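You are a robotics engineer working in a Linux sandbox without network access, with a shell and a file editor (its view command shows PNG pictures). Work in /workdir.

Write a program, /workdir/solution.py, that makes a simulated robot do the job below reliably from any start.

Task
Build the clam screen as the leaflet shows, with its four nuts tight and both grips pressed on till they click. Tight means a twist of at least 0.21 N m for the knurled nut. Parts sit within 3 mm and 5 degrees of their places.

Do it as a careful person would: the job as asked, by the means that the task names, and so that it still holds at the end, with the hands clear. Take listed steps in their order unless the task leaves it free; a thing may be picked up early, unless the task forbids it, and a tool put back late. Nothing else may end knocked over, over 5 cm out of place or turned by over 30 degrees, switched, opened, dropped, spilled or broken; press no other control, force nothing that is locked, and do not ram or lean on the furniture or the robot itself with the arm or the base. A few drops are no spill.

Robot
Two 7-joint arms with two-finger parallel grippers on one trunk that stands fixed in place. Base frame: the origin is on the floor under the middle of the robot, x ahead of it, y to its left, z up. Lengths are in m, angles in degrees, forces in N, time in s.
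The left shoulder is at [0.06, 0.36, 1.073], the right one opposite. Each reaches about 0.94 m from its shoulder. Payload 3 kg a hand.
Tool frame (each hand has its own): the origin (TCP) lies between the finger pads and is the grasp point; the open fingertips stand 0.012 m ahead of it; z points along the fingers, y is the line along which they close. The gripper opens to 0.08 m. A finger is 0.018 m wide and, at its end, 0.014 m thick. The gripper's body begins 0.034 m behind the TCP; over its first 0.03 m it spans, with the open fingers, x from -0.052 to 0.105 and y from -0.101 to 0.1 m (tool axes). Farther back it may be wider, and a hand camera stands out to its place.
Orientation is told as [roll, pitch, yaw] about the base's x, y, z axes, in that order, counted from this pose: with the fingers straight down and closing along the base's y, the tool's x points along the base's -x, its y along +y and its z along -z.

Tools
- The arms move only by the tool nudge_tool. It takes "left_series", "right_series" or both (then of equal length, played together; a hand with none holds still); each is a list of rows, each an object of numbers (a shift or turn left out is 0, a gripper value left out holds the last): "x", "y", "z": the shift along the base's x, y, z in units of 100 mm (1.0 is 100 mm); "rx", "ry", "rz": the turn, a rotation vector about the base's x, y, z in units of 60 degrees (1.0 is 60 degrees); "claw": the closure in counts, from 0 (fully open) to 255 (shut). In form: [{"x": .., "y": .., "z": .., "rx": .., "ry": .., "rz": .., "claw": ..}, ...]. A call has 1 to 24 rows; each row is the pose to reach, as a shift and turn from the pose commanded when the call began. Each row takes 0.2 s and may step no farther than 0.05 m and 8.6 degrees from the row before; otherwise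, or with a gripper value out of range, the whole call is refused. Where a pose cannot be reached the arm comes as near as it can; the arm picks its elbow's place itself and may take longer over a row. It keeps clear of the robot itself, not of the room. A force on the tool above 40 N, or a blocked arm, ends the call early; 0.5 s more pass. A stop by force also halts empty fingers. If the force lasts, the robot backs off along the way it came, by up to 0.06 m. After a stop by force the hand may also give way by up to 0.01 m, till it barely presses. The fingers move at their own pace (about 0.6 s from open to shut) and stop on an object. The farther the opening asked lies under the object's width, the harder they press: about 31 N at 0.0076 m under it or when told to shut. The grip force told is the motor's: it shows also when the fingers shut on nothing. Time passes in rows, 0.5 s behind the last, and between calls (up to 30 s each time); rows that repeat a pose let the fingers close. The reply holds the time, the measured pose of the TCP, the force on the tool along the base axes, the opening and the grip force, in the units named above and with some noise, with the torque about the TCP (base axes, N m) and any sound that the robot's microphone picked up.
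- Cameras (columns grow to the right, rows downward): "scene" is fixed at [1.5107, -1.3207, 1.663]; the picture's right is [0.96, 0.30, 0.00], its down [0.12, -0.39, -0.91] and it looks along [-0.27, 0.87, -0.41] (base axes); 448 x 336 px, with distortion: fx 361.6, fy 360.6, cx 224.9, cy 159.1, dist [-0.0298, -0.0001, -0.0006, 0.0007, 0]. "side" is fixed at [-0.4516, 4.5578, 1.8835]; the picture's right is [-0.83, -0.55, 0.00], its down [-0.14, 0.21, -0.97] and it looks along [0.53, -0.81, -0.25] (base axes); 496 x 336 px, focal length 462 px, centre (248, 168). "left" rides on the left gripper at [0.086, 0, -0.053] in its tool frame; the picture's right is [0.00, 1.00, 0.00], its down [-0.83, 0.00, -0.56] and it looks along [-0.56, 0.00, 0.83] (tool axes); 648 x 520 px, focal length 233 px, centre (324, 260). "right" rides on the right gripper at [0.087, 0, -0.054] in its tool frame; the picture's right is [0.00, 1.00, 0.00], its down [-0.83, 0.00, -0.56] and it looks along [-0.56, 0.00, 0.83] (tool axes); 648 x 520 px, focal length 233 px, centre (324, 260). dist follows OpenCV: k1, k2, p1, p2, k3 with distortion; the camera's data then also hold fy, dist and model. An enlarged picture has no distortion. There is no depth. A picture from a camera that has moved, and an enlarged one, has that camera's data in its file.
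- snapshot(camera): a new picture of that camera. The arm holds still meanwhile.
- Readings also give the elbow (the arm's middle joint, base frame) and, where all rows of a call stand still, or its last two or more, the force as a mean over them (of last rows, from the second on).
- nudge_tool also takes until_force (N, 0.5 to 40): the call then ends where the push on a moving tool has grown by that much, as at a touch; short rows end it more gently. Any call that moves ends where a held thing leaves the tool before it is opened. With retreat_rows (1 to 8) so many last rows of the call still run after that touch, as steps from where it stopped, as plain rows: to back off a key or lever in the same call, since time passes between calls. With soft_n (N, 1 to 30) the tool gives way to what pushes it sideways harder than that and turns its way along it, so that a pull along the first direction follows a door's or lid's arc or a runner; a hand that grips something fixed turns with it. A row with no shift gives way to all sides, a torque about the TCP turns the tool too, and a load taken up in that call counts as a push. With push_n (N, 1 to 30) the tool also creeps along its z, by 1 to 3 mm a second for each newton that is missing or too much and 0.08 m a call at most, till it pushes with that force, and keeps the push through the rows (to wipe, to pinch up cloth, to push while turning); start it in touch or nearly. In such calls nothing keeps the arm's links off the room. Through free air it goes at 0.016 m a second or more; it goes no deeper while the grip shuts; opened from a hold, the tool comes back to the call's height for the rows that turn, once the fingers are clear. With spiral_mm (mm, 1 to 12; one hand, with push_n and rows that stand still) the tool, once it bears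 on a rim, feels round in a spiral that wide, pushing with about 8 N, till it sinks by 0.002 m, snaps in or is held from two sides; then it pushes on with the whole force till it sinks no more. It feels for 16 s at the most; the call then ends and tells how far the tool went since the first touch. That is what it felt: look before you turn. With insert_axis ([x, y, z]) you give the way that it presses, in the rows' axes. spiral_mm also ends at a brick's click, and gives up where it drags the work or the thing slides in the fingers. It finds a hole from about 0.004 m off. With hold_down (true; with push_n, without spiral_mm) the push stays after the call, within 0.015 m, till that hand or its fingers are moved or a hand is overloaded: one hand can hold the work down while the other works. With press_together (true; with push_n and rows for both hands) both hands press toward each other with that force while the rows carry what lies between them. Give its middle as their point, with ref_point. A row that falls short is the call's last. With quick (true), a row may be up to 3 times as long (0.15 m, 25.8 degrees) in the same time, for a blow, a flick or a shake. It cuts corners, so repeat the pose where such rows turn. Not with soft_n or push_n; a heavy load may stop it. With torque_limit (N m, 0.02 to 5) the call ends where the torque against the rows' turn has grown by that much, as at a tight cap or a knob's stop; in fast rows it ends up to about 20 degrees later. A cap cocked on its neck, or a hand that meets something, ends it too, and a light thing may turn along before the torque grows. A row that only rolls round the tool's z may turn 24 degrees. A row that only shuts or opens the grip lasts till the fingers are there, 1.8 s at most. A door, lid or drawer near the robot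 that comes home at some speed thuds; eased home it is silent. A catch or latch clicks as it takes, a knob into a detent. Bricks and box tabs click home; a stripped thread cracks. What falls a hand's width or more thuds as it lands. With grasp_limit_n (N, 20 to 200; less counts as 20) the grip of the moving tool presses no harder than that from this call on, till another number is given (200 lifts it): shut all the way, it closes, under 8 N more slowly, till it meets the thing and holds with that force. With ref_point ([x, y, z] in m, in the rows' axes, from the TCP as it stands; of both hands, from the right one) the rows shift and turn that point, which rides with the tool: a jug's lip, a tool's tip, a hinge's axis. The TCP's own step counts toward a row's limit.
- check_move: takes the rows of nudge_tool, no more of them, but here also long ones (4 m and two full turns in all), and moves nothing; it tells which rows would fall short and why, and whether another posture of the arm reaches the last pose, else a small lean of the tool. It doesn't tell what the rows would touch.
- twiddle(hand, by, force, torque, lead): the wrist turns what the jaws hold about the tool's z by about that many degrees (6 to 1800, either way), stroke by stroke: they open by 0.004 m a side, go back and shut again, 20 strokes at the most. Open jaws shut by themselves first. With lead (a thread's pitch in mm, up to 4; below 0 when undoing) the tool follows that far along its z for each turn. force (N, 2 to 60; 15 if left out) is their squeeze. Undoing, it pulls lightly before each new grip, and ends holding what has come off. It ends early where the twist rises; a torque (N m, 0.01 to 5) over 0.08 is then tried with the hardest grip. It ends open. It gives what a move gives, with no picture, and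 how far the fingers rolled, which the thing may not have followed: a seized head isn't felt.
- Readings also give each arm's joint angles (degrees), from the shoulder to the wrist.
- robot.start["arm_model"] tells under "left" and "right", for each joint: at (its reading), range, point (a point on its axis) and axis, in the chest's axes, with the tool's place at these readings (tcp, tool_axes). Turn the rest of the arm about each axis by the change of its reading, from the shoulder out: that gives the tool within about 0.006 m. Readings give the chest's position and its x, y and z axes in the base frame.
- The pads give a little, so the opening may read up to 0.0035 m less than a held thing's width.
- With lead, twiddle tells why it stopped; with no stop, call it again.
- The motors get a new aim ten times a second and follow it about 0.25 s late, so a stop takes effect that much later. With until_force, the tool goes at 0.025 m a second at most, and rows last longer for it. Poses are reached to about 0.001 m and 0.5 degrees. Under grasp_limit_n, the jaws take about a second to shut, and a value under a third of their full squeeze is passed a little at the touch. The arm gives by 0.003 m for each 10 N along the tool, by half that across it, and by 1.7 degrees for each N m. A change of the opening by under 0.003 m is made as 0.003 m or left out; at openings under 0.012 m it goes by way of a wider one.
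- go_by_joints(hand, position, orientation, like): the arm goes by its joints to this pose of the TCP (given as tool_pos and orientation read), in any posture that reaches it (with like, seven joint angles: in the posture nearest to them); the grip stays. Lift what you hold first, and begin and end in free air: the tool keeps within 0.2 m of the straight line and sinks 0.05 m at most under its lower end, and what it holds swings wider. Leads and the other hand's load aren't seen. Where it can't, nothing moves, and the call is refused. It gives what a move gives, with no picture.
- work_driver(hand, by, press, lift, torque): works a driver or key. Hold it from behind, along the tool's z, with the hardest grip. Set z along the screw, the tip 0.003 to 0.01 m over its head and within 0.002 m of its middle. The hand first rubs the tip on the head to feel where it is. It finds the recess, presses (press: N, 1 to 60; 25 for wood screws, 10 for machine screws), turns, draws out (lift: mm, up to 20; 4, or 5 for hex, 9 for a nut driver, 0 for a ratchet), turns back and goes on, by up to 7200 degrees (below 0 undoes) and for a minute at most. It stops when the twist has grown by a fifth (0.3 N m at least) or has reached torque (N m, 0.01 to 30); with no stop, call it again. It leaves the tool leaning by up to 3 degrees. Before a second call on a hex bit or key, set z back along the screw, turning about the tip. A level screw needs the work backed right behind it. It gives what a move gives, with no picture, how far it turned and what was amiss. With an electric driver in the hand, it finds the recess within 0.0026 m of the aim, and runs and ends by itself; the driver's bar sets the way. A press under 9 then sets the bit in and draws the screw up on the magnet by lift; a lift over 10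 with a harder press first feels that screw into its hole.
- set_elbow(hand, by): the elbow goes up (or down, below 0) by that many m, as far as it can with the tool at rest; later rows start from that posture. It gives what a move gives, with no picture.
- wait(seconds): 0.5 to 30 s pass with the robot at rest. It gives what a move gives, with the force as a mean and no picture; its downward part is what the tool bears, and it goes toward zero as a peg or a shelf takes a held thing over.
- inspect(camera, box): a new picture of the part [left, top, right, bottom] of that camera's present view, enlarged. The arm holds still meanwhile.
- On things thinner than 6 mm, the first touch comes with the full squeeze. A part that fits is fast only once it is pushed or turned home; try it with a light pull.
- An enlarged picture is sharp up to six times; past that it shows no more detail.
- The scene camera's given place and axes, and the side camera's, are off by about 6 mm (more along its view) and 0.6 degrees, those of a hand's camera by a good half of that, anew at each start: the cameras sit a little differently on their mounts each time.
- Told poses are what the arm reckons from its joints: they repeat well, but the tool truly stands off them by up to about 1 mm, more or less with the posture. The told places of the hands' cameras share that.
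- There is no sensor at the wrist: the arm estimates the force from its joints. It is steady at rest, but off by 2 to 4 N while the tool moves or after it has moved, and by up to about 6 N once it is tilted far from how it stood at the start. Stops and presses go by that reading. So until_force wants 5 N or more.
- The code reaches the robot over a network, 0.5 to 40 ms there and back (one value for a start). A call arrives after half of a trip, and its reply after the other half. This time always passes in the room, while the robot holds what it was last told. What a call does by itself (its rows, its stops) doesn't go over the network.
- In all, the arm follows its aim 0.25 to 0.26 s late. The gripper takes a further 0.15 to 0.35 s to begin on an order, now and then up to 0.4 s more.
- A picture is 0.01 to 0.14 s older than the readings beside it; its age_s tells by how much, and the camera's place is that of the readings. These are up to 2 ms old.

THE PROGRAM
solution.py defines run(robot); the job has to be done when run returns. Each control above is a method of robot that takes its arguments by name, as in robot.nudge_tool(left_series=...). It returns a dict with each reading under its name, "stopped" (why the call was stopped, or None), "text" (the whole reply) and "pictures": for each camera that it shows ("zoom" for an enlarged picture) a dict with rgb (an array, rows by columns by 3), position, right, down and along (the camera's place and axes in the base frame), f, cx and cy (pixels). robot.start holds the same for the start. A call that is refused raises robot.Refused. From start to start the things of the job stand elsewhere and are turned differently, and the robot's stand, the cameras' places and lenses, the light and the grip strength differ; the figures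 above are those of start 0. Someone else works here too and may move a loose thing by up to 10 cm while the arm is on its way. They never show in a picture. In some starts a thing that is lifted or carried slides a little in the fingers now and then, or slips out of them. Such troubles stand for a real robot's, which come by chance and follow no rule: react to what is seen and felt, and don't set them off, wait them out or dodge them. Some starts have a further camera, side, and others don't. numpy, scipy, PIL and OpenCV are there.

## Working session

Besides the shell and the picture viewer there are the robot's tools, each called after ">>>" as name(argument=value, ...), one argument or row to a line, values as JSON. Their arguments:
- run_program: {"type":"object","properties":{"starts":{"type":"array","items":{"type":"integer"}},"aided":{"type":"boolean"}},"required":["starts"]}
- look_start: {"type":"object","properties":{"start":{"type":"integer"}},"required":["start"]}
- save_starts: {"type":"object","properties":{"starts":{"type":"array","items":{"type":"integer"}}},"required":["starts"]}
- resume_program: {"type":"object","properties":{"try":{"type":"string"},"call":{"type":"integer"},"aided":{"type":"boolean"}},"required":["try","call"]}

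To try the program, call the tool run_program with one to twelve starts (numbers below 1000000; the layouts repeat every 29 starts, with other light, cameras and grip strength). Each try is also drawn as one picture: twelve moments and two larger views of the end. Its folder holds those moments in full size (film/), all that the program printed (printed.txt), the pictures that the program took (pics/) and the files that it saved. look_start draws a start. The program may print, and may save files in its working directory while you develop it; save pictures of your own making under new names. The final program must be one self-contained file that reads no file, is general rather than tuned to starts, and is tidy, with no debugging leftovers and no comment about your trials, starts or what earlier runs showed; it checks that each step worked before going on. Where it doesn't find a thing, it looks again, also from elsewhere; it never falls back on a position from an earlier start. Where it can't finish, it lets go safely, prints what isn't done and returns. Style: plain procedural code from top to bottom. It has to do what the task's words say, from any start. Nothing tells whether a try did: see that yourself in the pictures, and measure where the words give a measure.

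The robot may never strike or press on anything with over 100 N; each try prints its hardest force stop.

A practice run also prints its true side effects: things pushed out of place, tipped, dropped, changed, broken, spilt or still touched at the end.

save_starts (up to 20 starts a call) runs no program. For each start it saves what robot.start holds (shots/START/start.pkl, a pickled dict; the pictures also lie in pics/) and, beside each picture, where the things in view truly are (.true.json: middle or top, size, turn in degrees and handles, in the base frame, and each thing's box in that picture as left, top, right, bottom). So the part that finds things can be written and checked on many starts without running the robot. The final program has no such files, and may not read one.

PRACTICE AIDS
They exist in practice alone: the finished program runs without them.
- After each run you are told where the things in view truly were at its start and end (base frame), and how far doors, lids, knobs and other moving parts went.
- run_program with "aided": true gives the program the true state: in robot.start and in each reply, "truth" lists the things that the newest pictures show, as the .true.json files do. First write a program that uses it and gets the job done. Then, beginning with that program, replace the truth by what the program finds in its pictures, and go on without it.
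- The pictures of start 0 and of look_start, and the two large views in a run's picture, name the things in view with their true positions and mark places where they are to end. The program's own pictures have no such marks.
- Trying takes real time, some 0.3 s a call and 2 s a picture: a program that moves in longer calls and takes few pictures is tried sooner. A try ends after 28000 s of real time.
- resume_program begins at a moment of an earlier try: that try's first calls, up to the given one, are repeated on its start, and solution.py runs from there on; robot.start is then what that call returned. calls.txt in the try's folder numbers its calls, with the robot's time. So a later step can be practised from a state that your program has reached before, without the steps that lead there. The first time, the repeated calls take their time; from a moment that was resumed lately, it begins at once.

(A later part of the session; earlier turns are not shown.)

```bash
cd /workdir && cat src/20*.py src/30*.py src/40*.py
```

```text
# ---------------------------------------------------------------- cameras

EYE = np.array([0.0865, 0, -0.0535])
CAMERA = np.array([[0, -0.8267, -0.5627], [1, 0, 0], [0, -0.5627, 0.8267]])


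def mounted(view, error=None):
    """The view with its camera's pose: that of the tool, put right by the mount's shift and turn and by the arm's sag."""
    error = np.r_[S['mount'][view['hand']], S['sag'][view['hand']]] if error is None else error
    point, axes = view['told'][0] - UP * error[6], view['told'][1]
    return dict(view, tool=(point, axes), eye=point + axes @ (EYE + error[:3]), axes=axes @ CAMERA @ turn(error[3:6]), layers={})


def project(view, points):
    local = (points - view['eye']) @ view['axes']
    return local[..., :2] / np.maximum(local[..., 2:], 1e-3) * view['f'] + [view['cx'], view['cy']]


def on_plane(view, pixels, z):
    flat = (np.asarray(pixels, float) - [view['cx'], view['cy']]) / view['f']
    ray = np.concatenate([flat, np.ones_like(flat[..., :1])], -1) @ view['axes'].T
    return view['eye'] + ray * (z - view['eye'][2]) / np.minimum(ray[..., 2:], -1e-6)


def sample(view, image, points):
    pixels = (project(view, points) - 0.5).astype(np.float32)
    return cv2.remap(image, pixels[..., 0], pixels[..., 1], cv2.INTER_LINEAR, borderMode=cv2.BORDER_REPLICATE)


def look(hand):
    picture = act('snapshot', camera=hand)['pictures'][hand]
    view = mounted(dict(picture, hand=hand, told=(reading(hand, 'tool_pos'), pose(hand)[1]), width=float(reading(hand, 'gripper_width'))))
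    keep(view)  #D
    return view


def eye_pose(point, axes, distance, pixel=(324, 260)):
    """TCP pose that shows a point at the given pixel and distance."""
    ray = CAMERA @ unit(np.array([pixel[0] - 324, pixel[1] - 260, 233.]))
    return point - axes @ (EYE + ray * distance), axes


def hole_at(view, guess, span, radius=0.0037):
    """Middle of the dark hole within `span` of the guess, on the guess's level, or None."""
    ticks = np.arange(-span - 0.008, span + 0.0081, 0.00025)
    grid = guess + np.stack(np.broadcast_arrays(ticks[:, None], ticks[None], 0.), -1)
    image = view['rgb'].max(2).astype(np.float32)
    patch = sample(view, image, grid)
    reach = np.hypot(*np.mgrid[-28:29, -28:29]) * 0.00025
    core, rim = (cv2.filter2D(patch, -1, k / k.sum()) for k in
                 (reach < radius - 0.0003, (reach > radius + 0.0007) & (reach < 0.007)))
    depth = (1 - core / np.maximum(rim, 1))[32:-32, 32:-32]
    if depth.max() < 0.3:
        return None
    middle = grid[32:-32, 32:-32].reshape(-1, 3)[depth.argmax()]
    spokes = np.array([towards(a) for a in np.arange(32) * 11.25])
    radii, each = np.arange(0.001, 0.0071, 0.0001), np.arange(32)
    terms = np.c_[spokes[:, :2], np.ones(32)]
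    for _ in range(3):
        profile = sample(view, image, middle + spokes[:, None] * radii[:, None])
        level = (np.median(profile[:, -12:], axis=1) + np.percentile(profile[:, :15], 30)) / 2
        dark = profile < level[:, None]
        good = dark.any(1) & ~dark[:, -1]
        if good.sum() < 20:
            return None
        last = np.minimum(len(radii) - 1 - dark[:, ::-1].argmax(1), len(radii) - 2)
        rise = np.maximum(profile[each, last + 1] - profile[each, last], 1e-3)
        edge, weight = radii[last] + 0.0001 * (level - profile[each, last]) / rise, good * 1.
        for _ in range(4):
            circle = np.linalg.lstsq(terms * weight[:, None], edge * weight, rcond=None)[0]
            miss = edge - terms @ circle
            weight = good / np.sqrt(1 + (miss / 0.0002) ** 4)
        middle = middle + [circle[0], circle[1], 0]
    return middle if abs(circle[2] - radius + 0.0002) < 0.0009 and np.median(np.abs(miss)) < 0.0003 else None


# ---------------------------------------------------------------- colours and the chart of the table

CELL = 0.002
GRID = np.stack(np.meshgrid(np.arange(0.44, 1.06, CELL), np.arange(-0.66, 0.66, CELL), [0.], indexing='ij'), -1)[:, :, 0]


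def cell_of(points):
    index = np.rint((np.asarray(points)[..., :2] - GRID[0, 0, :2]) / CELL).astype(int)
    return np.clip(index[..., 0], 0, GRID.shape[0] - 1), np.clip(index[..., 1], 0, GRID.shape[1] - 1)


def raw_tones(rgb):
    red, green, blue = np.log(rgb.astype(np.float32) + 4).transpose(2, 0, 1)
    return np.stack([red - green, blue - (red + green) / 2, (red + green + blue) / 3], -1)


def learn_table(view):
    """Notes the table's own colour as this camera shows it."""
    tones = sample(view, raw_tones(view['rgb']), GRID[80:250:2, 80:-80:2] + UP * TABLE).reshape(-1, 3)
    usual = np.median(tones, 0)
    for _ in range(3):
        usual = np.median(tones[np.abs(tones - usual)[:, :2].max(1) < 0.06], 0)
    S['usual'][view['hand']] = usual


def in_sight(view, points):
    """Which points lie in the picture and aren't hidden by the hand or by the view's `hidden` shapes."""
    origin, axes = view['tool']
    free = np.zeros(view['rgb'].shape[:2], np.uint8)
    free[2:-2, 2:-2] = 1
    half = view['width'] / 2
    shapes = [[(x, sign * (half + y), z) for x in (-0.013, 0.013) for y, z in
               ((-0.004, 0.017), (0.017, 0.017), (-0.004, -0.02), (0.034, -0.036), (0.004, -0.036))] for sign in (1, -1)]
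    shapes.append([(x, y, z) for x in (-0.06, 0.033) for y in (-0.11, 0.11) for z in (-0.029, -0.05)])
    for shape in [origin + np.array(shape) @ axes.T for shape in shapes] + view.get('hidden', []):
        outline = project(view, shape)
        cv2.fillConvexPoly(free, cv2.convexHull(np.clip(outline, -2e4, 2e4).astype(np.int32)), 0)
    return (sample(view, free, points) > 0) & ((points - view['eye']) @ view['axes'][:, 2] > 0.01)


def ramp(value, low, high):
    return np.clip((value - low) / (high - low), 0, 1)


def paint(tone, name):
    """How much the tones look like a material, from 0 to 1."""
    red, cool, light = tone[..., 0], tone[..., 1], tone[..., 2]
    if name == 'red':
        return ramp(red, 0.45, 0.8)
    if name == 'blue':
        return ramp(cool - 0.5 * red, 0.45, 0.8)
    if name == 'brass':
        return ramp(-cool - 0.8 * np.maximum(red - 0.15, 0), 0.15, 0.4)
    plain = ramp(np.abs(red), 0.35, 0.2)
    if name == 'black':
        return ramp(-light, 0.6, 0.9) * plain * ramp(cool, -0.1, 0.0)
    if name == 'dark':
        return plain * (ramp(-light, 0.2, 1.4) + ramp(cool, -0.02, 0.25) * ramp(-light, 0.3, 0.6)) * 0.6
    if name == 'steel':
        return ramp(cool, 0.02, 0.1) * ramp(cool - 0.5 * red, 0.65, 0.5) * plain * ramp(light, -1.0, -0.65)
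    return ramp(np.hypot(red, cool), 0.09, 0.05) * ramp(light, -1.0, -0.7)


def chart(views, z, *materials):
    """Where the materials show on the level z, each cell taken mostly from the steepest view."""
    points = GRID + UP * z
    total, weights = 0, 1e-9
    for view in views:
        weight = in_sight(view, points) * unit(view['eye'] - points)[..., 2] ** 20
        total = total + sample(view, layer(view, materials), points) * weight
        weights = weights + weight
    return (total / weights).astype(np.float32)


def layer(view, materials):
    if materials not in view['layers']:
        tone = raw_tones(view['rgb']) - S['usual'][view['hand']]
        view['layers'][materials] = np.max([paint(tone, name) for name in materials], 0)
    return view['layers'][materials]


def table_top(views):
    """Distance of each cell from the table's rim, zero off the table."""
    labels, count = ndimage.label(ndimage.binary_opening(chart(views, TABLE, 'table') > 0.5, iterations=3))
    large = np.isin(labels, 1 + np.flatnonzero(np.bincount(labels.ravel())[1:] > 3000))
    hull = cv2.convexHull(cv2.findNonZero(large.astype(np.uint8)))
    return ndimage.distance_transform_edt(cv2.fillConvexPoly(np.zeros(large.shape, np.uint8), hull, 1)) * CELL


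def matches(image, around, shape, radius, count, least, allowed):
    """Places (x, y, yaw, score) where `image` fills a shape and `around` leaves the zones round it empty.

    shape(along, across) gives the zones, the filled one first, from the distances to its middle.
    """
    size = int(radius / CELL) + 1
    x, y = np.mgrid[-size:size + 1, -size:size + 1] * CELL
    rows, columns = np.nonzero(image > 0.5)
    found = []
    if not len(rows):
        return found
    window = np.s_[max(0, rows.min() - size):rows.max() + size, max(0, columns.min() - size):columns.max() + size]
    best, angles = np.full(image[window].shape, -1.), np.zeros(image[window].shape)
    for yaw in np.arange(0, 180, 180 / size):
        cos, sin, _ = towards(yaw)
        zones = shape(np.abs(x * cos + y * sin), np.abs(y * cos - x * sin))
        means = [cv2.filter2D(source[window], -1, zone / zone.sum(), borderType=cv2.BORDER_CONSTANT)
                 for source, zone in zip((image, around, around), zones)]
        score = means[0] - np.max(means[1:], 0)
        angles[score > best] = yaw
        best = np.maximum(best, score)
    best[~allowed[window]] = -1
    while len(found) < count and best.max() > least:
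        cell = np.unravel_index(best.argmax(), best.shape)
        found.append((*GRID[window][cell][:2], angles[cell], best[cell]))
        along, across, _ = np.abs((GRID[window] - GRID[window][cell]) @ spin(angles[cell])).transpose(2, 0, 1)
        same_way = np.abs(wrap(angles - angles[cell], 180)) < 20
        best[shape(along / 1.6, across / 1.6)[0] & same_way | shape(along * 1.5, across)[0]] = -1
    return found


def oblong(length, width, gap, ends=False):
    def zones(along, across):
        along, across = along - length / 2, across - width / 2
        core, beyond = (along < 0) & (across < 0), np.maximum(along, across) < gap
        if ends:
            return core, beyond & (across > 0.002) & (along < 0), beyond & (along > 0.003) & (across < 0)
        return core, beyond & ~core
    return zones


def ring(along, across):
    off = np.abs(np.maximum(along - 0.138, across - 0.085))
    return off < 0.01, (off > 0.013) & (off < 0.025)


def disc(radius):
    size = int(radius / CELL)
    return (np.hypot(*np.mgrid[-size:size + 1, -size:size + 1]) * CELL <= radius).astype(np.uint8)


# ---------------------------------------------------------------- fitting outlines

def make_part(kind, x, y, z, yaw):
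    return dict(kind=kind, at=np.array([x, y, z]), axes=spin(yaw))


def make_frame(place, rise=0.):
    return make_part('frame', *place[:2], TABLE + 0.01 + rise, place[2])


def place_of(part):
    return np.r_[part['at'][:2], heading(part['axes'][:, 0])]


def placed(part, points):
    return part['at'] + np.asarray(points) @ part['axes'].T


def corners(part):
    return placed(part, (np.indices((2, 2, 2)).reshape(3, -1).T - 0.5) * SIZE[part['kind']])


def apart(one, other):
    """How far two places of a part differ, at its ends."""
    ends = np.array([[1, 0, 0], [-1, 0, 0]]) * SIZE[one['kind']][0] / 2 * (one['kind'] != 'nut')
    return np.linalg.norm(placed(one, ends) - placed(other, ends), axis=1).max()


def rim_of(kind):
    """Points on a part's outline: x, y, the outward direction, and the outline's lowest and highest z."""
    length, width, height = SIZE[kind]
    if kind == 'grip':
        return None
    if kind == 'nut':
        return np.array([[*towards(a)[:2] * 0.0135, *towards(a)[:2], -0.009, 0.009] for a in range(0, 360, 15)])
    if kind == 'frame':
        rows = [(u, 0.085 + s * 0.0115, 0, s) for u in np.arange(0.008, 0.121, 0.016) for s in (1, -1)]
        rows += [(0.138 + s * 0.0115, v, s, 0) for v in np.arange(0.012, 0.065, 0.01) for s in (1, -1)]
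        levels = 0.009, 0.009
    elif kind == 'bar':
        rows = [(u, 0.005, 0, 1) for u in np.arange(0.004, 0.07, 0.008)] + [(0.0955, 0.0007, 1, 0)]
        levels = 0.0024, 0.0024
    else:
        along = [0.0165 + 0.033 * i + d for i in range(3) for d in (-0.005, 0.005)] + [0.112, 0.122, 0.132, 0.142]
        rows = [(u, width / 2, 0, 1) for u in along] + [(length / 2, v, 1, 0) for v in (0.002, 0.007)]
        levels = -height / 2 + 0.002 * (kind == 'red'), height / 2
    return np.array([(a * x, b * y, a * nx, b * ny, *levels) for x, y, nx, ny in rows for a in (1, -1) for b in (1, -1)])


def strip_rims(kind):
    """A strip's outline with its two holes, for close views."""
    top = SIZE[kind][2] / 2
    holes = [(*(towards(a)[:2] * 0.0035 + (u, 0)), *-towards(a)[:2], top, top) for u in (-0.135, 0.135) for a in range(0, 360, 30)]
    return [(np.concatenate([rim_of(kind), holes]), (kind,))]


def flat_outline(rim, eye):
    """Points of a rim as they bound the part from the eye, with the outline's direction and the outward one."""
    facing = ((eye[:2] - rim[:, :2]) * rim[:, 2:4]).sum(1) > 0
    outward = rim[:, 2:5] * [1, 1, 0]
    return np.c_[rim[:, :2], np.where(facing, rim[:, 4], rim[:, 5])], np.cross(UP, outward), outward


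def grip_outline(eye):
    """The same for a grip, which is round."""
    axis, near = np.array([1., 0, 0]), unit(eye * [0, 1, 1])
    side = np.cross(axis, near)
    rows = []
    for u in np.arange(-0.024, 0.028, 0.004):
        radius = np.interp(u, (-0.026, -0.015, 0.003), (0.0125, 0.0125, 0.011))
        cos = min(radius / (eye @ near), 1)
        for outward in (near * cos + sign * side * math.sqrt(1 - cos ** 2) for sign in (1, -1)):
            rows.append((axis * u + outward * radius, axis, outward))
    for sign, circles in ((1, [(0.03, 0.011)]), (-1, [(-0.03, 0.0085), (-0.026, 0.0125)])):
        for offset in np.linspace(-0.006, 0.006, 5):
            points = [axis * u + side * offset + near * half * math.sqrt(radius ** 2 - offset ** 2)
                      for u, radius in circles for half in (1, -1)]
            point = max(points, key=lambda p: sign * unit(p - eye)[0])
            rows.append((point, unit(np.cross(axis, point)), axis * sign))
    return np.array(rows).transpose(1, 0, 2)


def edge_marks(view, image, part, rim, span):
    """The picture's edges near the outline: outline points, edge points, normals of their sight planes, grain."""
    eye = (view['eye'] - part['at']) @ part['axes']
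    local, tangent, outward = grip_outline(eye) if rim is None else flat_outline(rim, eye)
    points, tangent, outward = placed(part, local), tangent @ part['axes'].T, outward @ part['axes'].T
    normal = unit(np.cross(tangent, points - view['eye']))
    normal *= np.sign((normal * outward).sum(1))[:, None]
    grain = np.abs((points - view['eye']) @ view['axes'][:, 2]) / view['f']
    offsets = np.linspace(-1, 1, 61) * (span + 4 * grain[:, None])
    probes = points[:, None] + normal[:, None] * offsets[..., None]
    shift = (tangent * np.minimum(3 * grain, 0.002)[:, None])[:, None]
    profile = np.mean([sample(view, image, probes + shift * d) for d in np.linspace(-1, 1, 5)], 0)
    drop = ndimage.gaussian_filter1d(-np.gradient(profile, axis=1), 2, axis=1)
    best = (drop * (1 - 0.3 * np.linspace(-1, 1, 61) ** 2))[:, 5:-5].argmax(1) + 5
    near = np.abs(offsets - np.take_along_axis(offsets, best[:, None], 1)) < np.maximum(2.5 * grain, span / 5)[:, None]
    mass = np.maximum(drop, 0) * near
    edge = (mass * offsets).sum(1) / (mass.sum(1) + 1e-6)
    visible = in_sight(view, probes[:, ::10]).all(1)
    return local[visible], (points + normal * edge[:, None])[visible], normal[visible], grain[visible], mass.sum(1)[visible]


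def fit(views, part, span, loose=(0.0005, 0.2), rims=None):
    """The part moved onto its outline in the views, with the share of the outline that was seen.

    `loose` tells how far its height (m) and its tilt (degrees) may be off.
    """
    rims = rims or [(rim_of(part['kind']), (MATERIAL[part['kind']],))]
    layers = [(view, layer(view, materials), rim) for view in views for rim, materials in rims]
    doubt = np.array([0.02, 0.02, loose[0], 1e-4, math.radians(loose[1]), 1e-4 if part['kind'] == 'nut' else 0.2, 2e-4])
    total = np.zeros(7)
    for reach in (span, span, span / 2, 0.0015, 0.0015):
        marks = [edge_marks(view, image, part, rim, reach) for view, image, rim in layers]
        local, edge, normal, grain, mass = (np.concatenate(column) for column in zip(*marks))
        if len(local) < 6:
            return dict(part, seen=0., miss=1., doubt=doubt)
        gap = ((edge - placed(part, local)) * normal).sum(1)
        normal = normal @ part['axes']
        terms = np.c_[normal, np.cross(local, normal), grain / 0.001]
        noise = 0.00015 + 0.4 * grain + 0.0003 * np.abs(normal[:, 2])
        trust = ramp(mass, 0.2, 0.5) / noise ** 2
        step = np.zeros(7)
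        for scale in np.geomspace(reach + 0.001, 0.0003, 8):
            weight = trust / (1 + ((gap - terms @ step) / (scale + noise)) ** 2) ** 2
            matrix = terms.T @ (terms * weight[:, None]) + np.diag(doubt ** -2)
            step = np.linalg.solve(matrix, terms.T @ (gap * weight) - np.r_[total[:6], 0] / doubt ** 2)
        total += step
        part = dict(part, at=placed(part, step[:3]), axes=part['axes'] @ turn(step[3:6]))
    miss = np.abs(gap - terms @ step) / noise
    return dict(part, seen=float(np.mean((miss < 2) & (mass > 0.3))), miss=float(np.mean(np.minimum(miss, 2) ** 2)),
                doubt=np.sqrt(np.diag(np.linalg.inv(matrix))))
```

```bash
cd /workdir && cat src/50*.py src/60*.py
```

```text
# ---------------------------------------------------------------- finding the parts

def find_nuts(views, on_table):
    brass = chart(views, 0.731, 'brass')
    spots = matches(brass, brass, lambda a, b: (np.hypot(a, b) < 0.012, np.abs(np.hypot(a, b) - 0.021) < 0.003),
                    0.025, 8, 0.4, on_table)
    return [fit(views, make_part('nut', x, y, 0.729, 0), 0.006, (0.003, 0.1)) for x, y, _, _ in spots]


def fit_grip(views, grip, span):
    """Fits a grip both ways round and keeps the better one."""
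    both = [fit(views, dict(grip, axes=grip['axes'] @ spin(yaw)), span, (0.0005, 0.5)) for yaw in (0, 180)]
    both[0]['other'], both[1]['other'] = both[1]['miss'], both[0]['miss']  #D
    return min(both, key=lambda part: part['miss'])


def find_grips(views, on_table):
    black = chart(views, 0.732, 'black') * np.where(on_table, 1, 0.5).astype(np.float32)
    solid = np.maximum(black, chart(views, 0.74, 'red', 'blue') * on_table)
    spots = matches(black, solid, oblong(0.058, 0.02, 0.012, True), 0.048, 4, 0.45, on_table)
    return [dict(fit_grip(views, make_part('grip', x, y, 0.732, yaw), 0.005), score=score) for x, y, yaw, score in spots]


def find_strips(views, on_table, kind):
    image = chart(views, 0.738, kind) * on_table
    spots = matches(image, image, oblong(0.296, 0.018, 0.012), 0.162, 2, 0.4, on_table)
    return [fit(views, make_part(kind, x, y, 0.736, yaw), 0.012, (0.02, 5)) for x, y, yaw, _ in spots]


def find_bars(views, on_table):
    steel = chart(views, 0.738, 'steel') * (1 - cv2.dilate(chart(views, 0.738, 'blue'), disc(0.008)))
    thin = steel - cv2.morphologyEx(steel, cv2.MORPH_OPEN, disc(0.009))
    spots = matches(thin, thin, oblong(0.19, 0.008, 0.008), 0.105, 9, 0.42, on_table)
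    return [fit(views, make_part('bar', x, y, 0.738, yaw), 0.008, (0.02, 5)) for x, y, yaw, _ in spots]


def built(*kinds):
    """The seats that hold their part."""
    return [seat for seat in S['seats'] if seat['filled'] and seat['kind'] in (kinds or NEEDED)]


def loose(*kinds):
    return [part for part in S['loose'] if part['kind'] in kinds]


def frame_rims():
    """Outline of the frame, with the topmost strip in place of a long side that is covered."""
    rim = rim_of('frame')
    rims = []
    for v in (-0.085, 0.085):
        for seat in [seat for seat in built('blue', 'red') if seat['at'][1] * v > 0][-1:]:
            rims.append((rim_of(seat['kind']) + [0, v, 0, 0, seat['at'][2], seat['at'][2]], (seat['kind'],)))
            rim = rim[(rim[:, 3] == 0) | (rim[:, 1] * v < 0)]
    return rims + [(rim, ('steel',))]


def find_frame(views):
    image = chart(views, 0.74, 'steel', 'blue', 'red')
    for x, y, yaw, _ in matches(image, image, ring, 0.2, 1, 0.3, S['top'] > 0.03):
        before = heading(S['frame']['axes'][:, 0]) if 'frame' in S else 90
        frame = fit(views, make_frame((x, y, before + wrap(yaw - before, 180))), 0.008, rims=frame_rims())
        if frame['seen'] > 0.4:
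            return frame
    raise Trouble('the frame is not in sight')


def on_frame(seat, frame=None):
    frame = frame or S['frame']
    return dict(seat, at=placed(frame, seat['at']), axes=frame['axes'] @ seat['axes'])


def footprint(part, margin):
    local = np.abs((GRID - at_height(part['at'], 0)) @ spin(heading(part['axes'][:, 0])))
    return (local[..., 0] < SIZE[part['kind']][0] / 2 + margin) & (local[..., 1] < SIZE[part['kind']][1] / 2 + margin)


def is_seated(views, seat):
    """Whether the views show a strip or bar in its seat."""
    goal = on_frame(seat)
    found = fit(views, goal, 0.005, (0.001, 0.5))
    aside = np.abs((corners(found) - corners(goal)) @ goal['axes'][:, 1]).max()
    note('seated', seat['kind'], len(views), '%.2f %.1f' % (found['seen'], aside * 1000))  #D
    return found['seen'] > 0.35 and aside < 0.005


def next_seat():
    return next((seat for seat in S['seats'] if not (seat['filled'] and seat['fast'])), None)


def take_stock(views):
    """Finds the frame, the loose parts and what else stands on the table."""
    S['frame'] = find_frame(views)
    seat = next_seat()
    if seat and seat['kind'] in ('blue', 'bar', 'red'):
        seat['filled'] = is_seated(views, seat)
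    views = [dict(view, hidden=[corners(on_frame(seat)) for seat in built()]) for view in views]
    on_table = S['top'] > 0
    finders = {'blue': lambda: find_strips(views, on_table, 'blue'), 'red': lambda: find_strips(views, on_table, 'red'),
               'bar': lambda: find_bars(views, S['top'] > 0.025), 'nut': lambda: find_nuts(views, on_table),
               'grip': lambda: find_grips(views, on_table)}
    S['loose'] = []
    for kind, finder in finders.items():
        missing = NEEDED[kind] - len(built(kind))
        kept = []
        for part in sorted(finder() if missing else [], key=lambda part: -part['seen'] - part.get('score', 0)):
            if part['seen'] > 0.35 and all(np.linalg.norm(part['at'] - other['at']) > 0.01 for other in kept):
                kept.append(part)
        S['loose'] += kept[:missing]
    racks = chart(views, 0.73, 'black') * (S['top'] > 0.006) > 0.5
    for part in [S['frame']] + loose('grip'):
        racks &= ~footprint(part, 0.006)
    bare = chart(views, TABLE, 'table', 'red', 'blue', 'black')
    tall = cv2.morphologyEx(((bare < 0.5) & (GRID[..., 0] > 0.85)).astype(np.uint8), cv2.MORPH_OPEN, disc(0.025)) > 0
    S['ground'] = np.where(tall & ~footprint(S['frame'], 0.01), 0.95, np.where(ndimage.binary_opening(racks), 0.732, TABLE))
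    note('stock', brief(S['frame']), ''.join(part['kind'][:2] + ' ' for part in S['loose']), [errors(part) for part in S['loose']])  #D


# ---------------------------------------------------------------- room for the hands

def lattice(*spans, step):
    return np.stack(np.meshgrid(*[np.linspace(a, b, 1 + math.ceil((b - a) / step)) for a, b in spans]), -1).reshape(-1, 3)


def stamp(top, points):
    np.maximum.at(top, cell_of(points), points[:, 2])


def solid(part):
    points = lattice(*[(-size / 2, size / 2) for size in SIZE[part['kind']]], step=0.0016)
    if part['kind'] == 'nut':
        points = points[np.hypot(points[:, 0], points[:, 1]) < 0.0141]
    if part['kind'] == 'frame':
        points = points[(np.abs(points[:, 0]) > 0.126) | (np.abs(points[:, 1]) > 0.073)]
        points = np.concatenate([points] + [lattice((u - r, u + r), (v - r, v + r), (z, z), step=0.0016)
                                            for u, v, r, z in STUDS + PEGS])
    return placed(part, points)


def heights(parts):
    top = S['ground'].copy()
    for part in parts:
        stamp(top, solid(part))
    return top


def things(but=None):
    return [part for part in S['loose'] if part is not but] + [S['frame']] + [on_frame(seat) for seat in built()]


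def finger_points(width):
    return np.array([(x, sign * (width / 2 + t * thickness), z) for x in (-0.009, -0.003, 0.003, 0.009) for sign in (1, -1)
                     for z, thickness in ((0.012, 0.014), (0.002, 0.015), (-0.008, 0.018), (-0.02, 0.024), (-0.03, 0.028))
                     for t in (0, 0.25, 0.5, 0.75, 1)])


BODY = np.concatenate([
    lattice((-0.021, 0.021), (-0.101, 0.101), (-0.034, -0.034), step=0.008),
    lattice((-0.032, 0.032), (-0.103, 0.103), (-0.055, -0.055), step=0.008),
    lattice((0.08, 0.095), (-0.017, 0.017), (-0.048, -0.048), step=0.008),
    lattice((0.035, 0.105), (-0.017, 0.017), (-0.062, -0.062), step=0.008),
    lattice((0.113, 0.113), (-0.017, 0.017), (-0.09, -0.076), step=0.008),
    lattice((-0.052, -0.03), (-0.03, 0.03), (-0.09, -0.043), step=0.008),
    [(*towards(a)[:2] * radius, z) for a in range(0, 360, 10) for radius, z in ((0.048, -0.11), (0.06, -0.15), (0.09, -0.2), (0.08, -0.25))]])


def room(top, poses, width):
    """Height by which the hand clears everything in each pose, less the margins wanted."""
    points, axes = np.array([p for p, _ in poses]), np.array([r for _, r in poses])
    least = []
    for shape, spread, margin in ((finger_points(width), 3, 0.0012), (BODY, 7, 0.005)):
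        hand = points[:, None] + shape @ axes.transpose(0, 2, 1)
        least.append((hand[..., 2] - ndimage.maximum_filter(top, spread)[cell_of(hand)]).min(1) - margin)
    return np.minimum(*least)


def strain(hand, poses, top, width):
    """Cost of each pose: infinite where the hand doesn't fit or reach, small where it does with ease."""
    cost = np.full(len(poses), np.inf)
    free = np.flatnonzero(room(top, poses, width) > 0)
    if len(free):
        slack = postures(hand, [poses[i] for i in free])[1]
        cost[free] = np.where(slack > 1, (np.maximum(25 - slack, 0) / 12) ** 2, np.inf)
    return cost


def reach_from(hand, points):
    return np.hypot(points[..., 0] - 0.06, points[..., 1] - 0.36 * SIDE[hand])


# ---------------------------------------------------------------- where the frame goes

def frame_points(places, local):
    """World points of the frame's local points, for each place (x, y, yaw)."""
    cos, sin = np.cos(np.radians(places[..., 2:])), np.sin(np.radians(places[..., 2:]))
    u, v = np.asarray(local).T[:2]
    return np.stack([places[..., :1] + cos * u - sin * v, places[..., 1:2] + sin * u + cos * v], -1)


def stretch(places):
    """The longest reach that building on the frame asks of an arm there."""
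    studs = frame_points(places, STUDS)
    strips = reach_from('left', frame_points(places, [(u, v) for v in (-0.085, 0.085) for u in (-0.06, 0.06)]))
    bars = reach_from('right', frame_points(places, [(-0.099, 0), (0.099, 0)])) - 0.03
    return np.max([np.minimum(reach_from('left', studs), reach_from('right', studs)).max(-1),
                   strips.reshape(-1, 2, 2).min(-1).max(-1), bars.max(-1)], 0)


def plan_slide():
    """The best straight slide of the frame: its places along the way, or None if none helps."""
    start = place_of(S['frame'])
    fixed = heights(loose('blue', 'red', 'bar')) > TABLE + 0.001
    gap = ndimage.distance_transform_edt(~fixed) * CELL
    outline = lattice((-0.15, 0.15), (-0.097, 0.097), (0, 0), step=0.008)
    outline = outline[(np.abs(outline[:, 0]) > 0.149) | (np.abs(outline[:, 1]) > 0.096)]
    places = np.stack(np.meshgrid(np.arange(0.58, 0.9, 0.005), np.arange(-0.25, 0.2, 0.01), start[2] + np.arange(-100, 101, 2.5)),
                      -1).reshape(-1, 3)
    places = places[stretch(places) < min(stretch(start[None])[0] - 0.005, 0.83)]
    cells = cell_of(frame_points(places, outline))
    clear, inland = gap[cells].min(1), S['top'][cells].min(1)
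    cost = (np.maximum(stretch(places), 0.745) + 0.02 * np.hypot(*(places - start)[:, :2].T)
            + 0.00005 * np.abs(places[:, 2] - start[2]) + 0.3 * np.maximum(0.025 - clear, 0) + 0.3 * np.maximum(0.012 - inland, 0))
    for part in loose('nut', 'grip'):
        cost += 0.002 * (np.linalg.norm(frame_points(places, outline[::3]) - part['at'][:2], axis=-1).min(1) < 0.04)
    cost[(clear < 0.008) | (inland <= 0)] = np.inf
    tight = min(gap[cell_of(frame_points(start, outline))].min() - 0.002, 0.008)
    for i in np.argsort(cost)[:np.isfinite(cost).sum()]:
        way = np.linspace(start, places[i], 25)
        if gap[cell_of(frame_points(way, outline))].min() >= tight:
            return way
    return None


def hand_cloud(point, axes):
    arm = [(0, 0, -z) for z in (0.2, 0.25, 0.3)]
    return point + np.concatenate([BODY[::5], arm]) @ axes.T


def plan_drag(first, last):
    """Poses at which the two hands take a post each, and hold it at the end, to slide the frame between two places."""
    frames = [make_frame(place) for place in (first, last)]
    tops = [heights(S['loose'] + [frame] + [on_frame(seat, frame) for seat in built()]) for frame in frames]
    options = {}
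    for hand in SIDE:
        options[hand] = []
        for u, v, _, tip in STUDS + PEGS:
            ends = [placed(frame, (u, v, tip - (0.008 if built() or not v else 0.018))) for frame in frames]
            ahead = bearing(hand, ends[0])
            grips = [(tool(ahead + side * SIDE[hand], pitch), abs(pitch) / 100)
                     for side in range(0, 241, 30) for pitch in (-20, 0, 15, 30, 42)]
            cost = np.array([extra for _, extra in grips])
            for end, top in zip(ends, tops):
                near = np.linalg.norm(GRID[..., :2] - end[:2], axis=-1) < 0.009
                cost += strain(hand, [(end, axes) for axes, _ in grips], np.where(near, TABLE, top), 0.024)
            options[hand] += [(c, ends, axes) for c, (axes, _) in zip(cost, grips) if np.isfinite(c)]
    pairs = [(left[0] + right[0] + 10 * max(0.27 - np.linalg.norm(left[1][0] - right[1][0]), 0), left[1:], right[1:])
             for left in options['left'] for right in options['right']
             if np.linalg.norm(left[1][0] - right[1][0]) > 0.15 and all(left[1][i][1] > right[1][i][1] + 0.1 for i in (0, 1))]
    for _, left, right in sorted(pairs, key=lambda pair: pair[0]):
        if all(cdist(hand_cloud(left[0][i], left[1]), hand_cloud(right[0][i], right[1])).min() > 0.07 for i in (0, 1)):
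            return dict(left=left, right=right)
    return None


# ---------------------------------------------------------------- how to hold a part

def make_hold(kind, along, side, pitch, roll, tip, opening, cost):
    """A way to hold a part: its place in the tool's frame, with the fingertips `tip` above its middle.

    A round part may be taken with the hand rolled about it; `level` gives its axes with that roll taken out.
    """
    axes = tool(side, pitch, roll)
    rise = tip + 0.012 * math.cos(math.radians(pitch)) + 0.009 * abs(math.sin(math.radians(pitch)))
    tcp = np.array([along, 0, 0]) - rise * tool(side, 0, roll)[:, 2]
    width = SIZE[kind][0] if kind == 'grip' and side % 180 == 90 else SIZE[kind][1]
    return dict(kind=kind, at=-axes.T @ tcp, axes=axes.T, level=tool(side, pitch).T, width=width, opening=width + opening,
                cost=cost + (0.014 - opening) * 100)


def levelled(hold):
    return dict(hold, axes=hold['level'])


def holds_for(kind, building):
    """The ways to hold a part for building it in, or for only moving it."""
    if kind == 'nut':
        rows = [(0, side, pitch, 0, -0.0065, abs(pitch) / 60) for side in range(0, 360, 15)
                for pitch in ((0,) if building else (-15, 0, 20, 35, 45))]
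    elif kind == 'grip' and building:
        rows = [(-0.011, 180, pitch, roll, -0.009, abs(pitch + 25) / 10 + abs(roll) / 10)
                for pitch in (-30, -25, -18) for roll in (-12, 0, 12)]
    elif kind == 'grip':
        rows = [(0, side, pitch, roll, -0.008, abs(pitch) / 60 + abs(roll) / 20 + (side % 180 > 0))
                for side in (0, 90, 180, 270) for pitch in (-20, 0, 20, 35, 45) for roll in ((0,) if side % 180 else (-18, 0, 18))]
    elif kind == 'bar':
        rows = [(along * (1 - side / 90), side, pitch, roll, tip,
                 abs(pitch) / 20 + abs(roll) / 15 + abs(along - 0.008) * 40 + (tip + 0.006) * 200)
                for along in (-0.015, 0, 0.008, 0.02) for side in (0, 180) for pitch in (-12, 0, 15)
                for roll in (-23, -18, -10, 0, 10, 18, 23) for tip in (-0.006, -0.004)]
    else:
        tip = -0.006 if kind == 'blue' else -0.003
        rows = [(along * (1 - side / 90), side, pitch, 0, tip, abs(pitch) / 25 + cost) for side in (0, 180)
                for along, cost in ((0.0825, 0.8), (0.066, 0.3), (0.05, 0), (0.0165, 2), (-0.0165, 3), (-0.05, 4))
                for pitch in (-22, -15, -8, 0, 10, 20, 30, 40)]
    return [make_hold(kind, *row[:5], opening, row[5]) for row in rows for opening in (0.014, 0.007)]


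def tool_pose(part, hold):
    axes = part['axes'] @ hold['axes'].T
    return part['at'] - axes @ hold['at'], axes


def carried(hand):
    point, axes = pose(hand)
    return dict(S['hold'][hand], at=point + axes @ S['hold'][hand]['at'], axes=axes @ S['hold'][hand]['axes'])


def ways_to_take(hand, part, building):
    """The holds with which the hand gets at the part where it lies, each with its whole cost, best first."""
    top = heights(things(but=part))
    holds = holds_for(part['kind'], building)
    ways = []
    for opening in set(hold['opening'] for hold in holds):
        some = [hold for hold in holds if hold['opening'] == opening]
        poses = [tool_pose(part, hold) for hold in some]
        cost = strain(hand, poses, top, opening) + 3 * reach_from(hand, part['at'])
        for point, axes in S['failed']:
            cost += [2 * (np.linalg.norm(p - point) < 0.008 and np.allclose(r, axes, atol=0.15)) for p, r in poses]
        ways += [dict(hold, cost=hold['cost'] + c) for hold, c in zip(some, cost) if np.isfinite(c)]
    return sorted(ways, key=lambda hold: hold['cost'])


def best_way(hand, holds, goals, top):
    """The cheapest (cost, hold, goal) that sets a part down at one of the goals."""
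    pairs = [(hold, goal) for hold in holds for goal in goals]
    if not pairs:
        return np.inf, None, None
    poses = [tool_pose(dict(goal, at=goal['at'] + UP * 0.003), levelled(hold)) for hold, goal in pairs]
    cost = strain(hand, poses, top, holds[0]['width'] + 0.006) + [hold['cost'] + goal.get('cost', 0) for hold, goal in pairs]
    return cost.min(), *pairs[cost.argmin()]


def free_spots(part, user, keep_out):
    """Places on the table for a small part, handy for the arm that will build it in, best first."""
    taken = (heights(things(but=part)) > TABLE + 0.001) | keep_out
    gap = ndimage.distance_transform_edt(~taken) * CELL - SIZE[part['kind']][0] / 2
    inland = S['top'] - SIZE[part['kind']][0] / 2
    reach = reach_from(user, GRID)
    cost = (100 * np.maximum(0.035 - gap, 0) + 50 * np.maximum(0.03 - inland, 0) + 30 * np.maximum(reach - 0.72, 0)
            + 10 * np.maximum(0.56 - reach, 0) + 2 * np.linalg.norm(GRID[..., :2] - part['at'][:2], axis=-1))
    cost[(gap < 0.008) | (inland < 0.008) | (reach > 0.78)] = np.inf
    spots = []
    while len(spots) < 14 and np.isfinite(cost.min()):
        cell = np.unravel_index(cost.argmin(), cost.shape)
        spots.append((GRID[cell], cost[cell]))
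        cost[np.linalg.norm(GRID - GRID[cell], axis=-1) < 0.05] = np.inf
    turns = [(yaw, 0) for yaw in range(0, 360, 45)] if part['kind'] == 'nut' else [
        (yaw, min(abs(yaw), 100) / 50) for yaw in (0, 30, -30, 60, -60, 90, -90, 135, -135, 180)]
    return [dict(make_part(part['kind'], *spot[:2], TABLE + SIZE[part['kind']][2] / 2, bearing(user, spot) + yaw), cost=c + extra)
            for spot, c in spots for yaw, extra in turns]
```

```bash
cd /workdir && cat src/70*.py
```

```text
# ---------------------------------------------------------------- getting about

def home(hand):
    return np.array([0.45, 0.42 * SIDE[hand], 1.05]), tool(90 * SIDE[hand])


def load_points(hand):
    """Points of the hand and of what it holds, in the tool's frame."""
    shapes = [BODY[::3], finger_points(0.08)]
    if S['hold'][hand]:
        length, width, height = SIZE[S['hold'][hand]['kind']]
        box = lattice((-length / 2, length / 2), (-width / 2, width / 2), (-height / 2, height / 2), step=0.03)
        shapes.append(placed(S['hold'][hand], box))
    return np.concatenate(shapes)


def route(hand, stations, step):
    poses, start = [], S['aim'][hand]
    for station in stations:
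        if np.linalg.norm(station[0] - start[0]) > 1e-4 or not np.allclose(station[1], start[1], atol=1e-3):
            poses += path(hand, start, station, step)
            start = station
    return poses + [stations[-1]]


def travel(hand, point, axes, width=None):
    """Rises clear of the work, crosses over, drawing the arm in where it must, and comes down to the pose."""
    for other in SIDE:
        if other != hand and np.linalg.norm(point - home(hand)[0]) > 0.001:
            park(other)
    shape = load_points(hand)
    tall = ndimage.maximum_filter(S['ground'], 15) > 0.9
    safe = 0.812 if built('grip') else 0.79
    ends = [S['aim'][hand], (np.array(point, float), axes)]
    near_by = np.linalg.norm(ends[0][0] - ends[1][0]) < 0.15 and np.allclose(ends[0][1], ends[1][1], atol=0.2)
    for pull in (0, 0.05, 0.1, 0.15, 0.2):
        inward = [towards(bearing(hand, p)) * (0 if near_by else np.clip(reach_from(hand, p) - 0.76 + 2 * pull, 0, 0.1 + pull))
                  for p, _ in ends]
        gates = [(p - shift, r) for (p, r), shift in zip(ends, inward)]
        swept = np.array([p + shape @ r.T for p, r in path(hand, *gates, 0.02)])
        if not tall[cell_of(swept)].any():
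            break
    level = safe + max(-(shape @ r.T)[:, 2].min() for _, r in path(hand, *gates, 1) + ends)
    stations = [(at_height(p, max(p[2], level)), r) for p, r in (ends[0], *gates, ends[1])] + ends[1:]
    stopped = play({hand: route(hand, stations, 0.03 if S['hold'][hand] else 0.045)}, width)['stopped']
    if stopped:
        raise Trouble(stopped)


def park(hand):
    if np.linalg.norm(S['aim'][hand][0] - home(hand)[0]) > 0.01:
        travel(hand, *home(hand))
        if np.abs(postures(hand, [home(hand)])[0][0] - reading(hand, 'joint angles')).max() > 25:
            repose(hand, *home(hand))


def survey_views(shift=0.):
    views = []
    for hand in sorted(SIDE, key=lambda hand: -np.linalg.norm(S['aim'][hand][0] - home(hand)[0])):
        for y in (0., 0.34):
            travel(hand, (0.63 + shift, (y + shift) * SIDE[hand], 1.03 - shift / 2), tool(0, 28), 0.08)
            views.append(look(hand))
    return views


def calibrate(hand, marks):
    """Finds how the hand's camera sits on its mount from the holes of the nuts, seen from all round."""
    sign = SIDE[hand]
    plans = []
    for mark in sorted(marks, key=lambda mark: np.linalg.norm(marks - mark, axis=1).sum()):
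        poses = []
        for side, pitch, roll, pixel in ((20, 42, 0, (324, 280)), (20, 0, 0, (324, 110)), (60, 0, 25, (450, 260)),
                                         (100, 0, -25, (200, 260)), (130, 30, 0, (324, 130)), (180, -25, 0, (324, 280)),
                                         (180, 0, 0, (324, 110)), (240, 0, 0, (324, 280))):
            axes = tool(bearing(hand, mark) + side * sign, pitch, roll * sign)
            point = eye_pose(mark, axes, 0.1, pixel)[0]
            ray = eye_pose(mark, axes, 1.1, pixel)[0] - point
            poses.append((point + ray * max(0.06, (0.84 - point[2]) / ray[2]), axes))
        plans.append([p for p, slack in zip(poses, postures(hand, poses)[1]) if slack > 5 and p[0][0] < 0.82])
    sights = []
    for point, axes in max(plans, key=len):
        travel(hand, point, axes)
        view = look(hand)
        for i, mark in enumerate(marks):
            if in_sight(view, mark + lattice((-0.02, 0.02), (-0.02, 0.02), (0, 0), step=0.02)[None]).all():
                found = hole_at(view, mark, 0.014)
                if found is not None and np.linalg.norm(found - view['eye']) < 0.35:
                    sights.append((view, i, project(view, found), np.linalg.norm(found - view['eye']) / view['f']))

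    def misses(x):
        places = marks + np.c_[x[7:].reshape(-1, 2), np.zeros(len(marks))]
        seen = [(project(mounted(view, x), places[i]) - pixel) * scale / 0.0003 for view, i, pixel, scale in sights]
        return np.concatenate(seen + [x / np.r_[[0.005] * 3, [0.01] * 3, 0.002, [0.02] * (len(x) - 7)]])

    result = least_squares(misses, np.zeros(7 + 2 * len(marks)), loss='soft_l1', x_scale=1e-3)
    doubt = np.sqrt(np.diag(np.linalg.inv(result.jac.T @ result.jac)))
    e = np.hypot(*result.fun[:2 * len(sights)].reshape(-1, 2).T) * 0.3  #D
    note('cal', hand, [len(p) for p in plans], len(sights), (result.x[:3] * 1000).round(1), np.degrees(result.x[3:6]).round(2), 'dz %.1f' % (result.x[6] * 1000), 'res %.2f %.2f' % (np.median(e), e.max()), 'sd', (doubt[:7] * 1000).round(1))  #D
    S['mount'][hand], S['sag'][hand] = result.x[:6], result.x[6]
    S['aim'][hand] = pose(hand)


# ---------------------------------------------------------------- taking and setting down

def two_views(hand, point, axes):
    """Pictures from beside and from straight above a grasp, where the hand then stays."""
    above = point + UP * 0.085
    aside = unit(at_height(axes[:, 1], 0)) * 0.07
    views = []
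    for spot in (min(above + aside, above - aside, key=lambda p: reach_from(hand, p)), above):
        travel(hand, spot, axes, 0.08)
        views.append(look(hand))
    return views


def refit(views, part):
    """The part as close views show it; a small one that is about at the table's height rests on it."""
    if part['kind'] not in ('nut', 'grip'):
        return fit(views, part, 0.007, (0.02, 5))
    found = fit_grip(views, part, 0.006) if part['kind'] == 'grip' else fit(views, part, 0.006, (0.003, 0.1))
    rest = 0.732 if part['kind'] == 'grip' else 0.729
    if abs(found['at'][2] - rest) < 0.004:
        found = fit(views, dict(found, at=at_height(found['at'], rest)), 0.002, (0.00002, 0.1))
    if part['kind'] == 'grip':
        return found
    hole = hole_at(views[-1], found['at'] + UP * 0.009, 0.003)
    return dict(found, seen=0.) if hole is None else dict(found, at=hole - UP * 0.009)


def take(hand, part, hold):
    """Looks closely at a loose part, grips it and checks the grip; False if it lies otherwise than planned."""
    found = refit(two_views(hand, *tool_pose(part, hold)), part)
    note('take', hand, brief(part), '->', brief(found), errors(found), 'hold', hold['at'], hold['opening'], hold['cost'])  #D
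    if found['seen'] < 0.45:
        S['failed'].append(tool_pose(part, hold))
        raise Trouble('a %s is not where it was seen' % NAME[part['kind']])
    planned, planned_axes = tool_pose(part, hold)
    part.update(found)
    point, axes = tool_pose(part, hold)
    if np.linalg.norm(point - planned) > 0.012 or not np.allclose(axes, planned_axes, atol=0.15):
        return False
    S['failed'].append((point, axes))
    move(hand, point + UP * 0.03, axes, hold['opening'], step=0.015)
    move(hand, point, step=0.005, until_force=9)
    S['loose'] = [other for other in S['loose'] if other is not part]
    S['hold'][hand] = levelled(hold)
    S['origin'][hand] = carried(hand)
    set_jaws(hand, 0)
    show(hand, 'gripped')  #D
    check_hold(hand)
    return True


def check_hold(hand):
    if abs(reading(hand, 'gripper_width') + 0.001 - S['hold'][hand]['width']) > 0.004:
        raise Trouble('the fingers do not hold the %s' % NAME[S['hold'][hand]['kind']])


def lift(hand):
    move(hand, S['aim'][hand][0] + UP * 0.02, step=0.005)
    check_hold(hand)


def let_go(hand, play_room):
    set_jaws(hand, min(reading(hand, 'gripper_width') + 0.001 + play_room, 0.08))
    S['hold'][hand] = None
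    move(hand, S['aim'][hand][0] + UP * 0.04, step=0.02)


def set_down(hand, goal):
    """Carries what the hand holds to a place on the table and leaves it there."""
    point, axes = tool_pose(goal, S['hold'][hand])
    travel(hand, point + UP * 0.035, axes)
    if reading(hand, 'gripper_width') < 0.002:
        raise Trouble('the %s has left the fingers' % NAME[goal['kind']])
    advance(hand, point + UP * 0.0005, step=0.004, until_force=7)
    show(hand, 'set')  #D
    S['loose'].append({key: carried(hand)[key] for key in ('kind', 'at', 'axes')})
    let_go(hand, 0.012)


def shift_part(part, users, keep_out):
    """Moves a small part to a free spot, handy for the first of the arms `users` that this can be done for."""
    top = heights(things(but=part))
    for user in users:
        goals = free_spots(part, user, keep_out)
        plans = [(*best_way(hand, ways_to_take(hand, part, False)[:30:3], goals, top), hand) for hand in SIDE
                 if reach_from(hand, part['at']) < 0.89]
        cost, hold, goal, hand = min(plans, key=lambda plan: plan[0], default=(np.inf,) * 4)
        if np.isfinite(cost):
            note('shift', user, cost, brief(goal))  #D
            if take(hand, part, hold):
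                lift(hand)
                set_down(hand, goal)
            return
    raise Trouble('a %s cannot be moved' % NAME[part['kind']])


def drag_frame(first, last, grips):
    """Takes a post of the frame in each hand and slides it from one place to the other."""
    for hand in SIDE:
        park(hand)
    starts = {hand: (ends[0], axes) for hand, (ends, axes) in grips.items()}
    together({hand: (point + UP * 0.1, axes) for hand, (point, axes) in starts.items()}, 0.04, 0.08)
    frame = fit([look(hand) for hand in SIDE], S['frame'], 0.006, rims=frame_rims())
    note('drag', brief(S['frame']), brief(frame), last)  #D
    if frame['seen'] < 0.35 or apart(frame, S['frame']) > 0.006:
        raise Trouble('the frame is not where it was seen')
    posts = {hand: (point - S['frame']['at']) @ S['frame']['axes'] for hand, (point, _) in starts.items()}
    first = np.r_[frame['at'][:2], first[2] + wrap(heading(frame['axes'][:, 0]) - first[2])]

    def poses_at(place, rise):
        frame = make_frame(place, rise)
        return {hand: (placed(frame, posts[hand]), starts[hand][1]) for hand in SIDE}

    together(poses_at(first, 0.04), 0.015, 0.026)
    together(poses_at(first, 0), 0.005, until_force=10)
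    play({hand: [S['aim'][hand]] * 4 for hand in SIDE}, 0)
    for hand in SIDE: show(hand, 'post')  #D
    if not all(0.002 < reading(hand, 'gripper_width') < 0.011 for hand in SIDE):
        raise Trouble('the fingers missed a post of the frame')
    count = 3 + int((np.hypot(*(last - first)[:2]) + 0.003 * abs(last[2] - first[2])) / 0.009)
    way = [poses_at(first, 0.004)] * 2 + [poses_at(place, 0.004) for place in np.linspace(first, last, count)]
    way += [poses_at(last, 0.002), poses_at(last, 0)]
    stopped = play({hand: [poses[hand] for poses in way] for hand in SIDE})['stopped']
    for hand in SIDE: show(hand, 'dragged')  #D
    if stopped:
        raise Trouble(stopped)
    play({hand: [S['aim'][hand]] * 4 for hand in SIDE}, 0.026)
    together(poses_at(last, 0.1), 0.03)
    S['frame'] = make_frame(last)
    S['frame'] = fit([look(hand) for hand in SIDE], S['frame'], 0.008, rims=frame_rims())
    note('dragged', brief(S['frame']))  #D
    together({hand: home(hand) for hand in SIDE}, 0.045)


def together(goals, step, width=None, **options):
    series = {hand: path(hand, S['aim'][hand], goal, step) for hand, goal in goals.items()}
    count = max(map(len, series.values())) + 1
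    stopped = play({hand: poses + poses[-1:] * (count - len(poses)) for hand, poses in series.items()}, width, **options)['stopped']
    if stopped:
        raise Trouble(stopped)


def bring_frame():
    """Slides the frame to where the arms can work on it, clearing its way first; tells whether anything was moved."""
    for count in range(12):
        start = place_of(S['frame'])
        way = plan_slide() if stretch(start[None])[0] > 0.775 else None
        if way is None:
            return count > 0
        swept = np.any([footprint(make_frame(place), 0.012) for place in way], 0)
        in_way = [part for part in loose('nut', 'grip') if (footprint(part, 0) & swept).any()]
        if in_way:
            in_way.sort(key=lambda part: -part['at'][1])
            part = next((part for part in in_way if any(ways_to_take(hand, part, False) for hand in SIDE)), in_way[0])
            middle = np.median([other['at'][1] for other in loose(part['kind'])])
            users = ['left', 'right'] if part['at'][1] > middle else ['right', 'left']
            shift_part(part, users, ndimage.binary_dilation(swept, iterations=3))
            continue
        for last in way[:3:-4]:
            grips = abs(last[2] - start[2]) < 50 and plan_drag(start, last)
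            if grips:
                drag_frame(start, last, grips)
                break
        else:
            raise Trouble('the hands cannot get at the frame')
    return True
```

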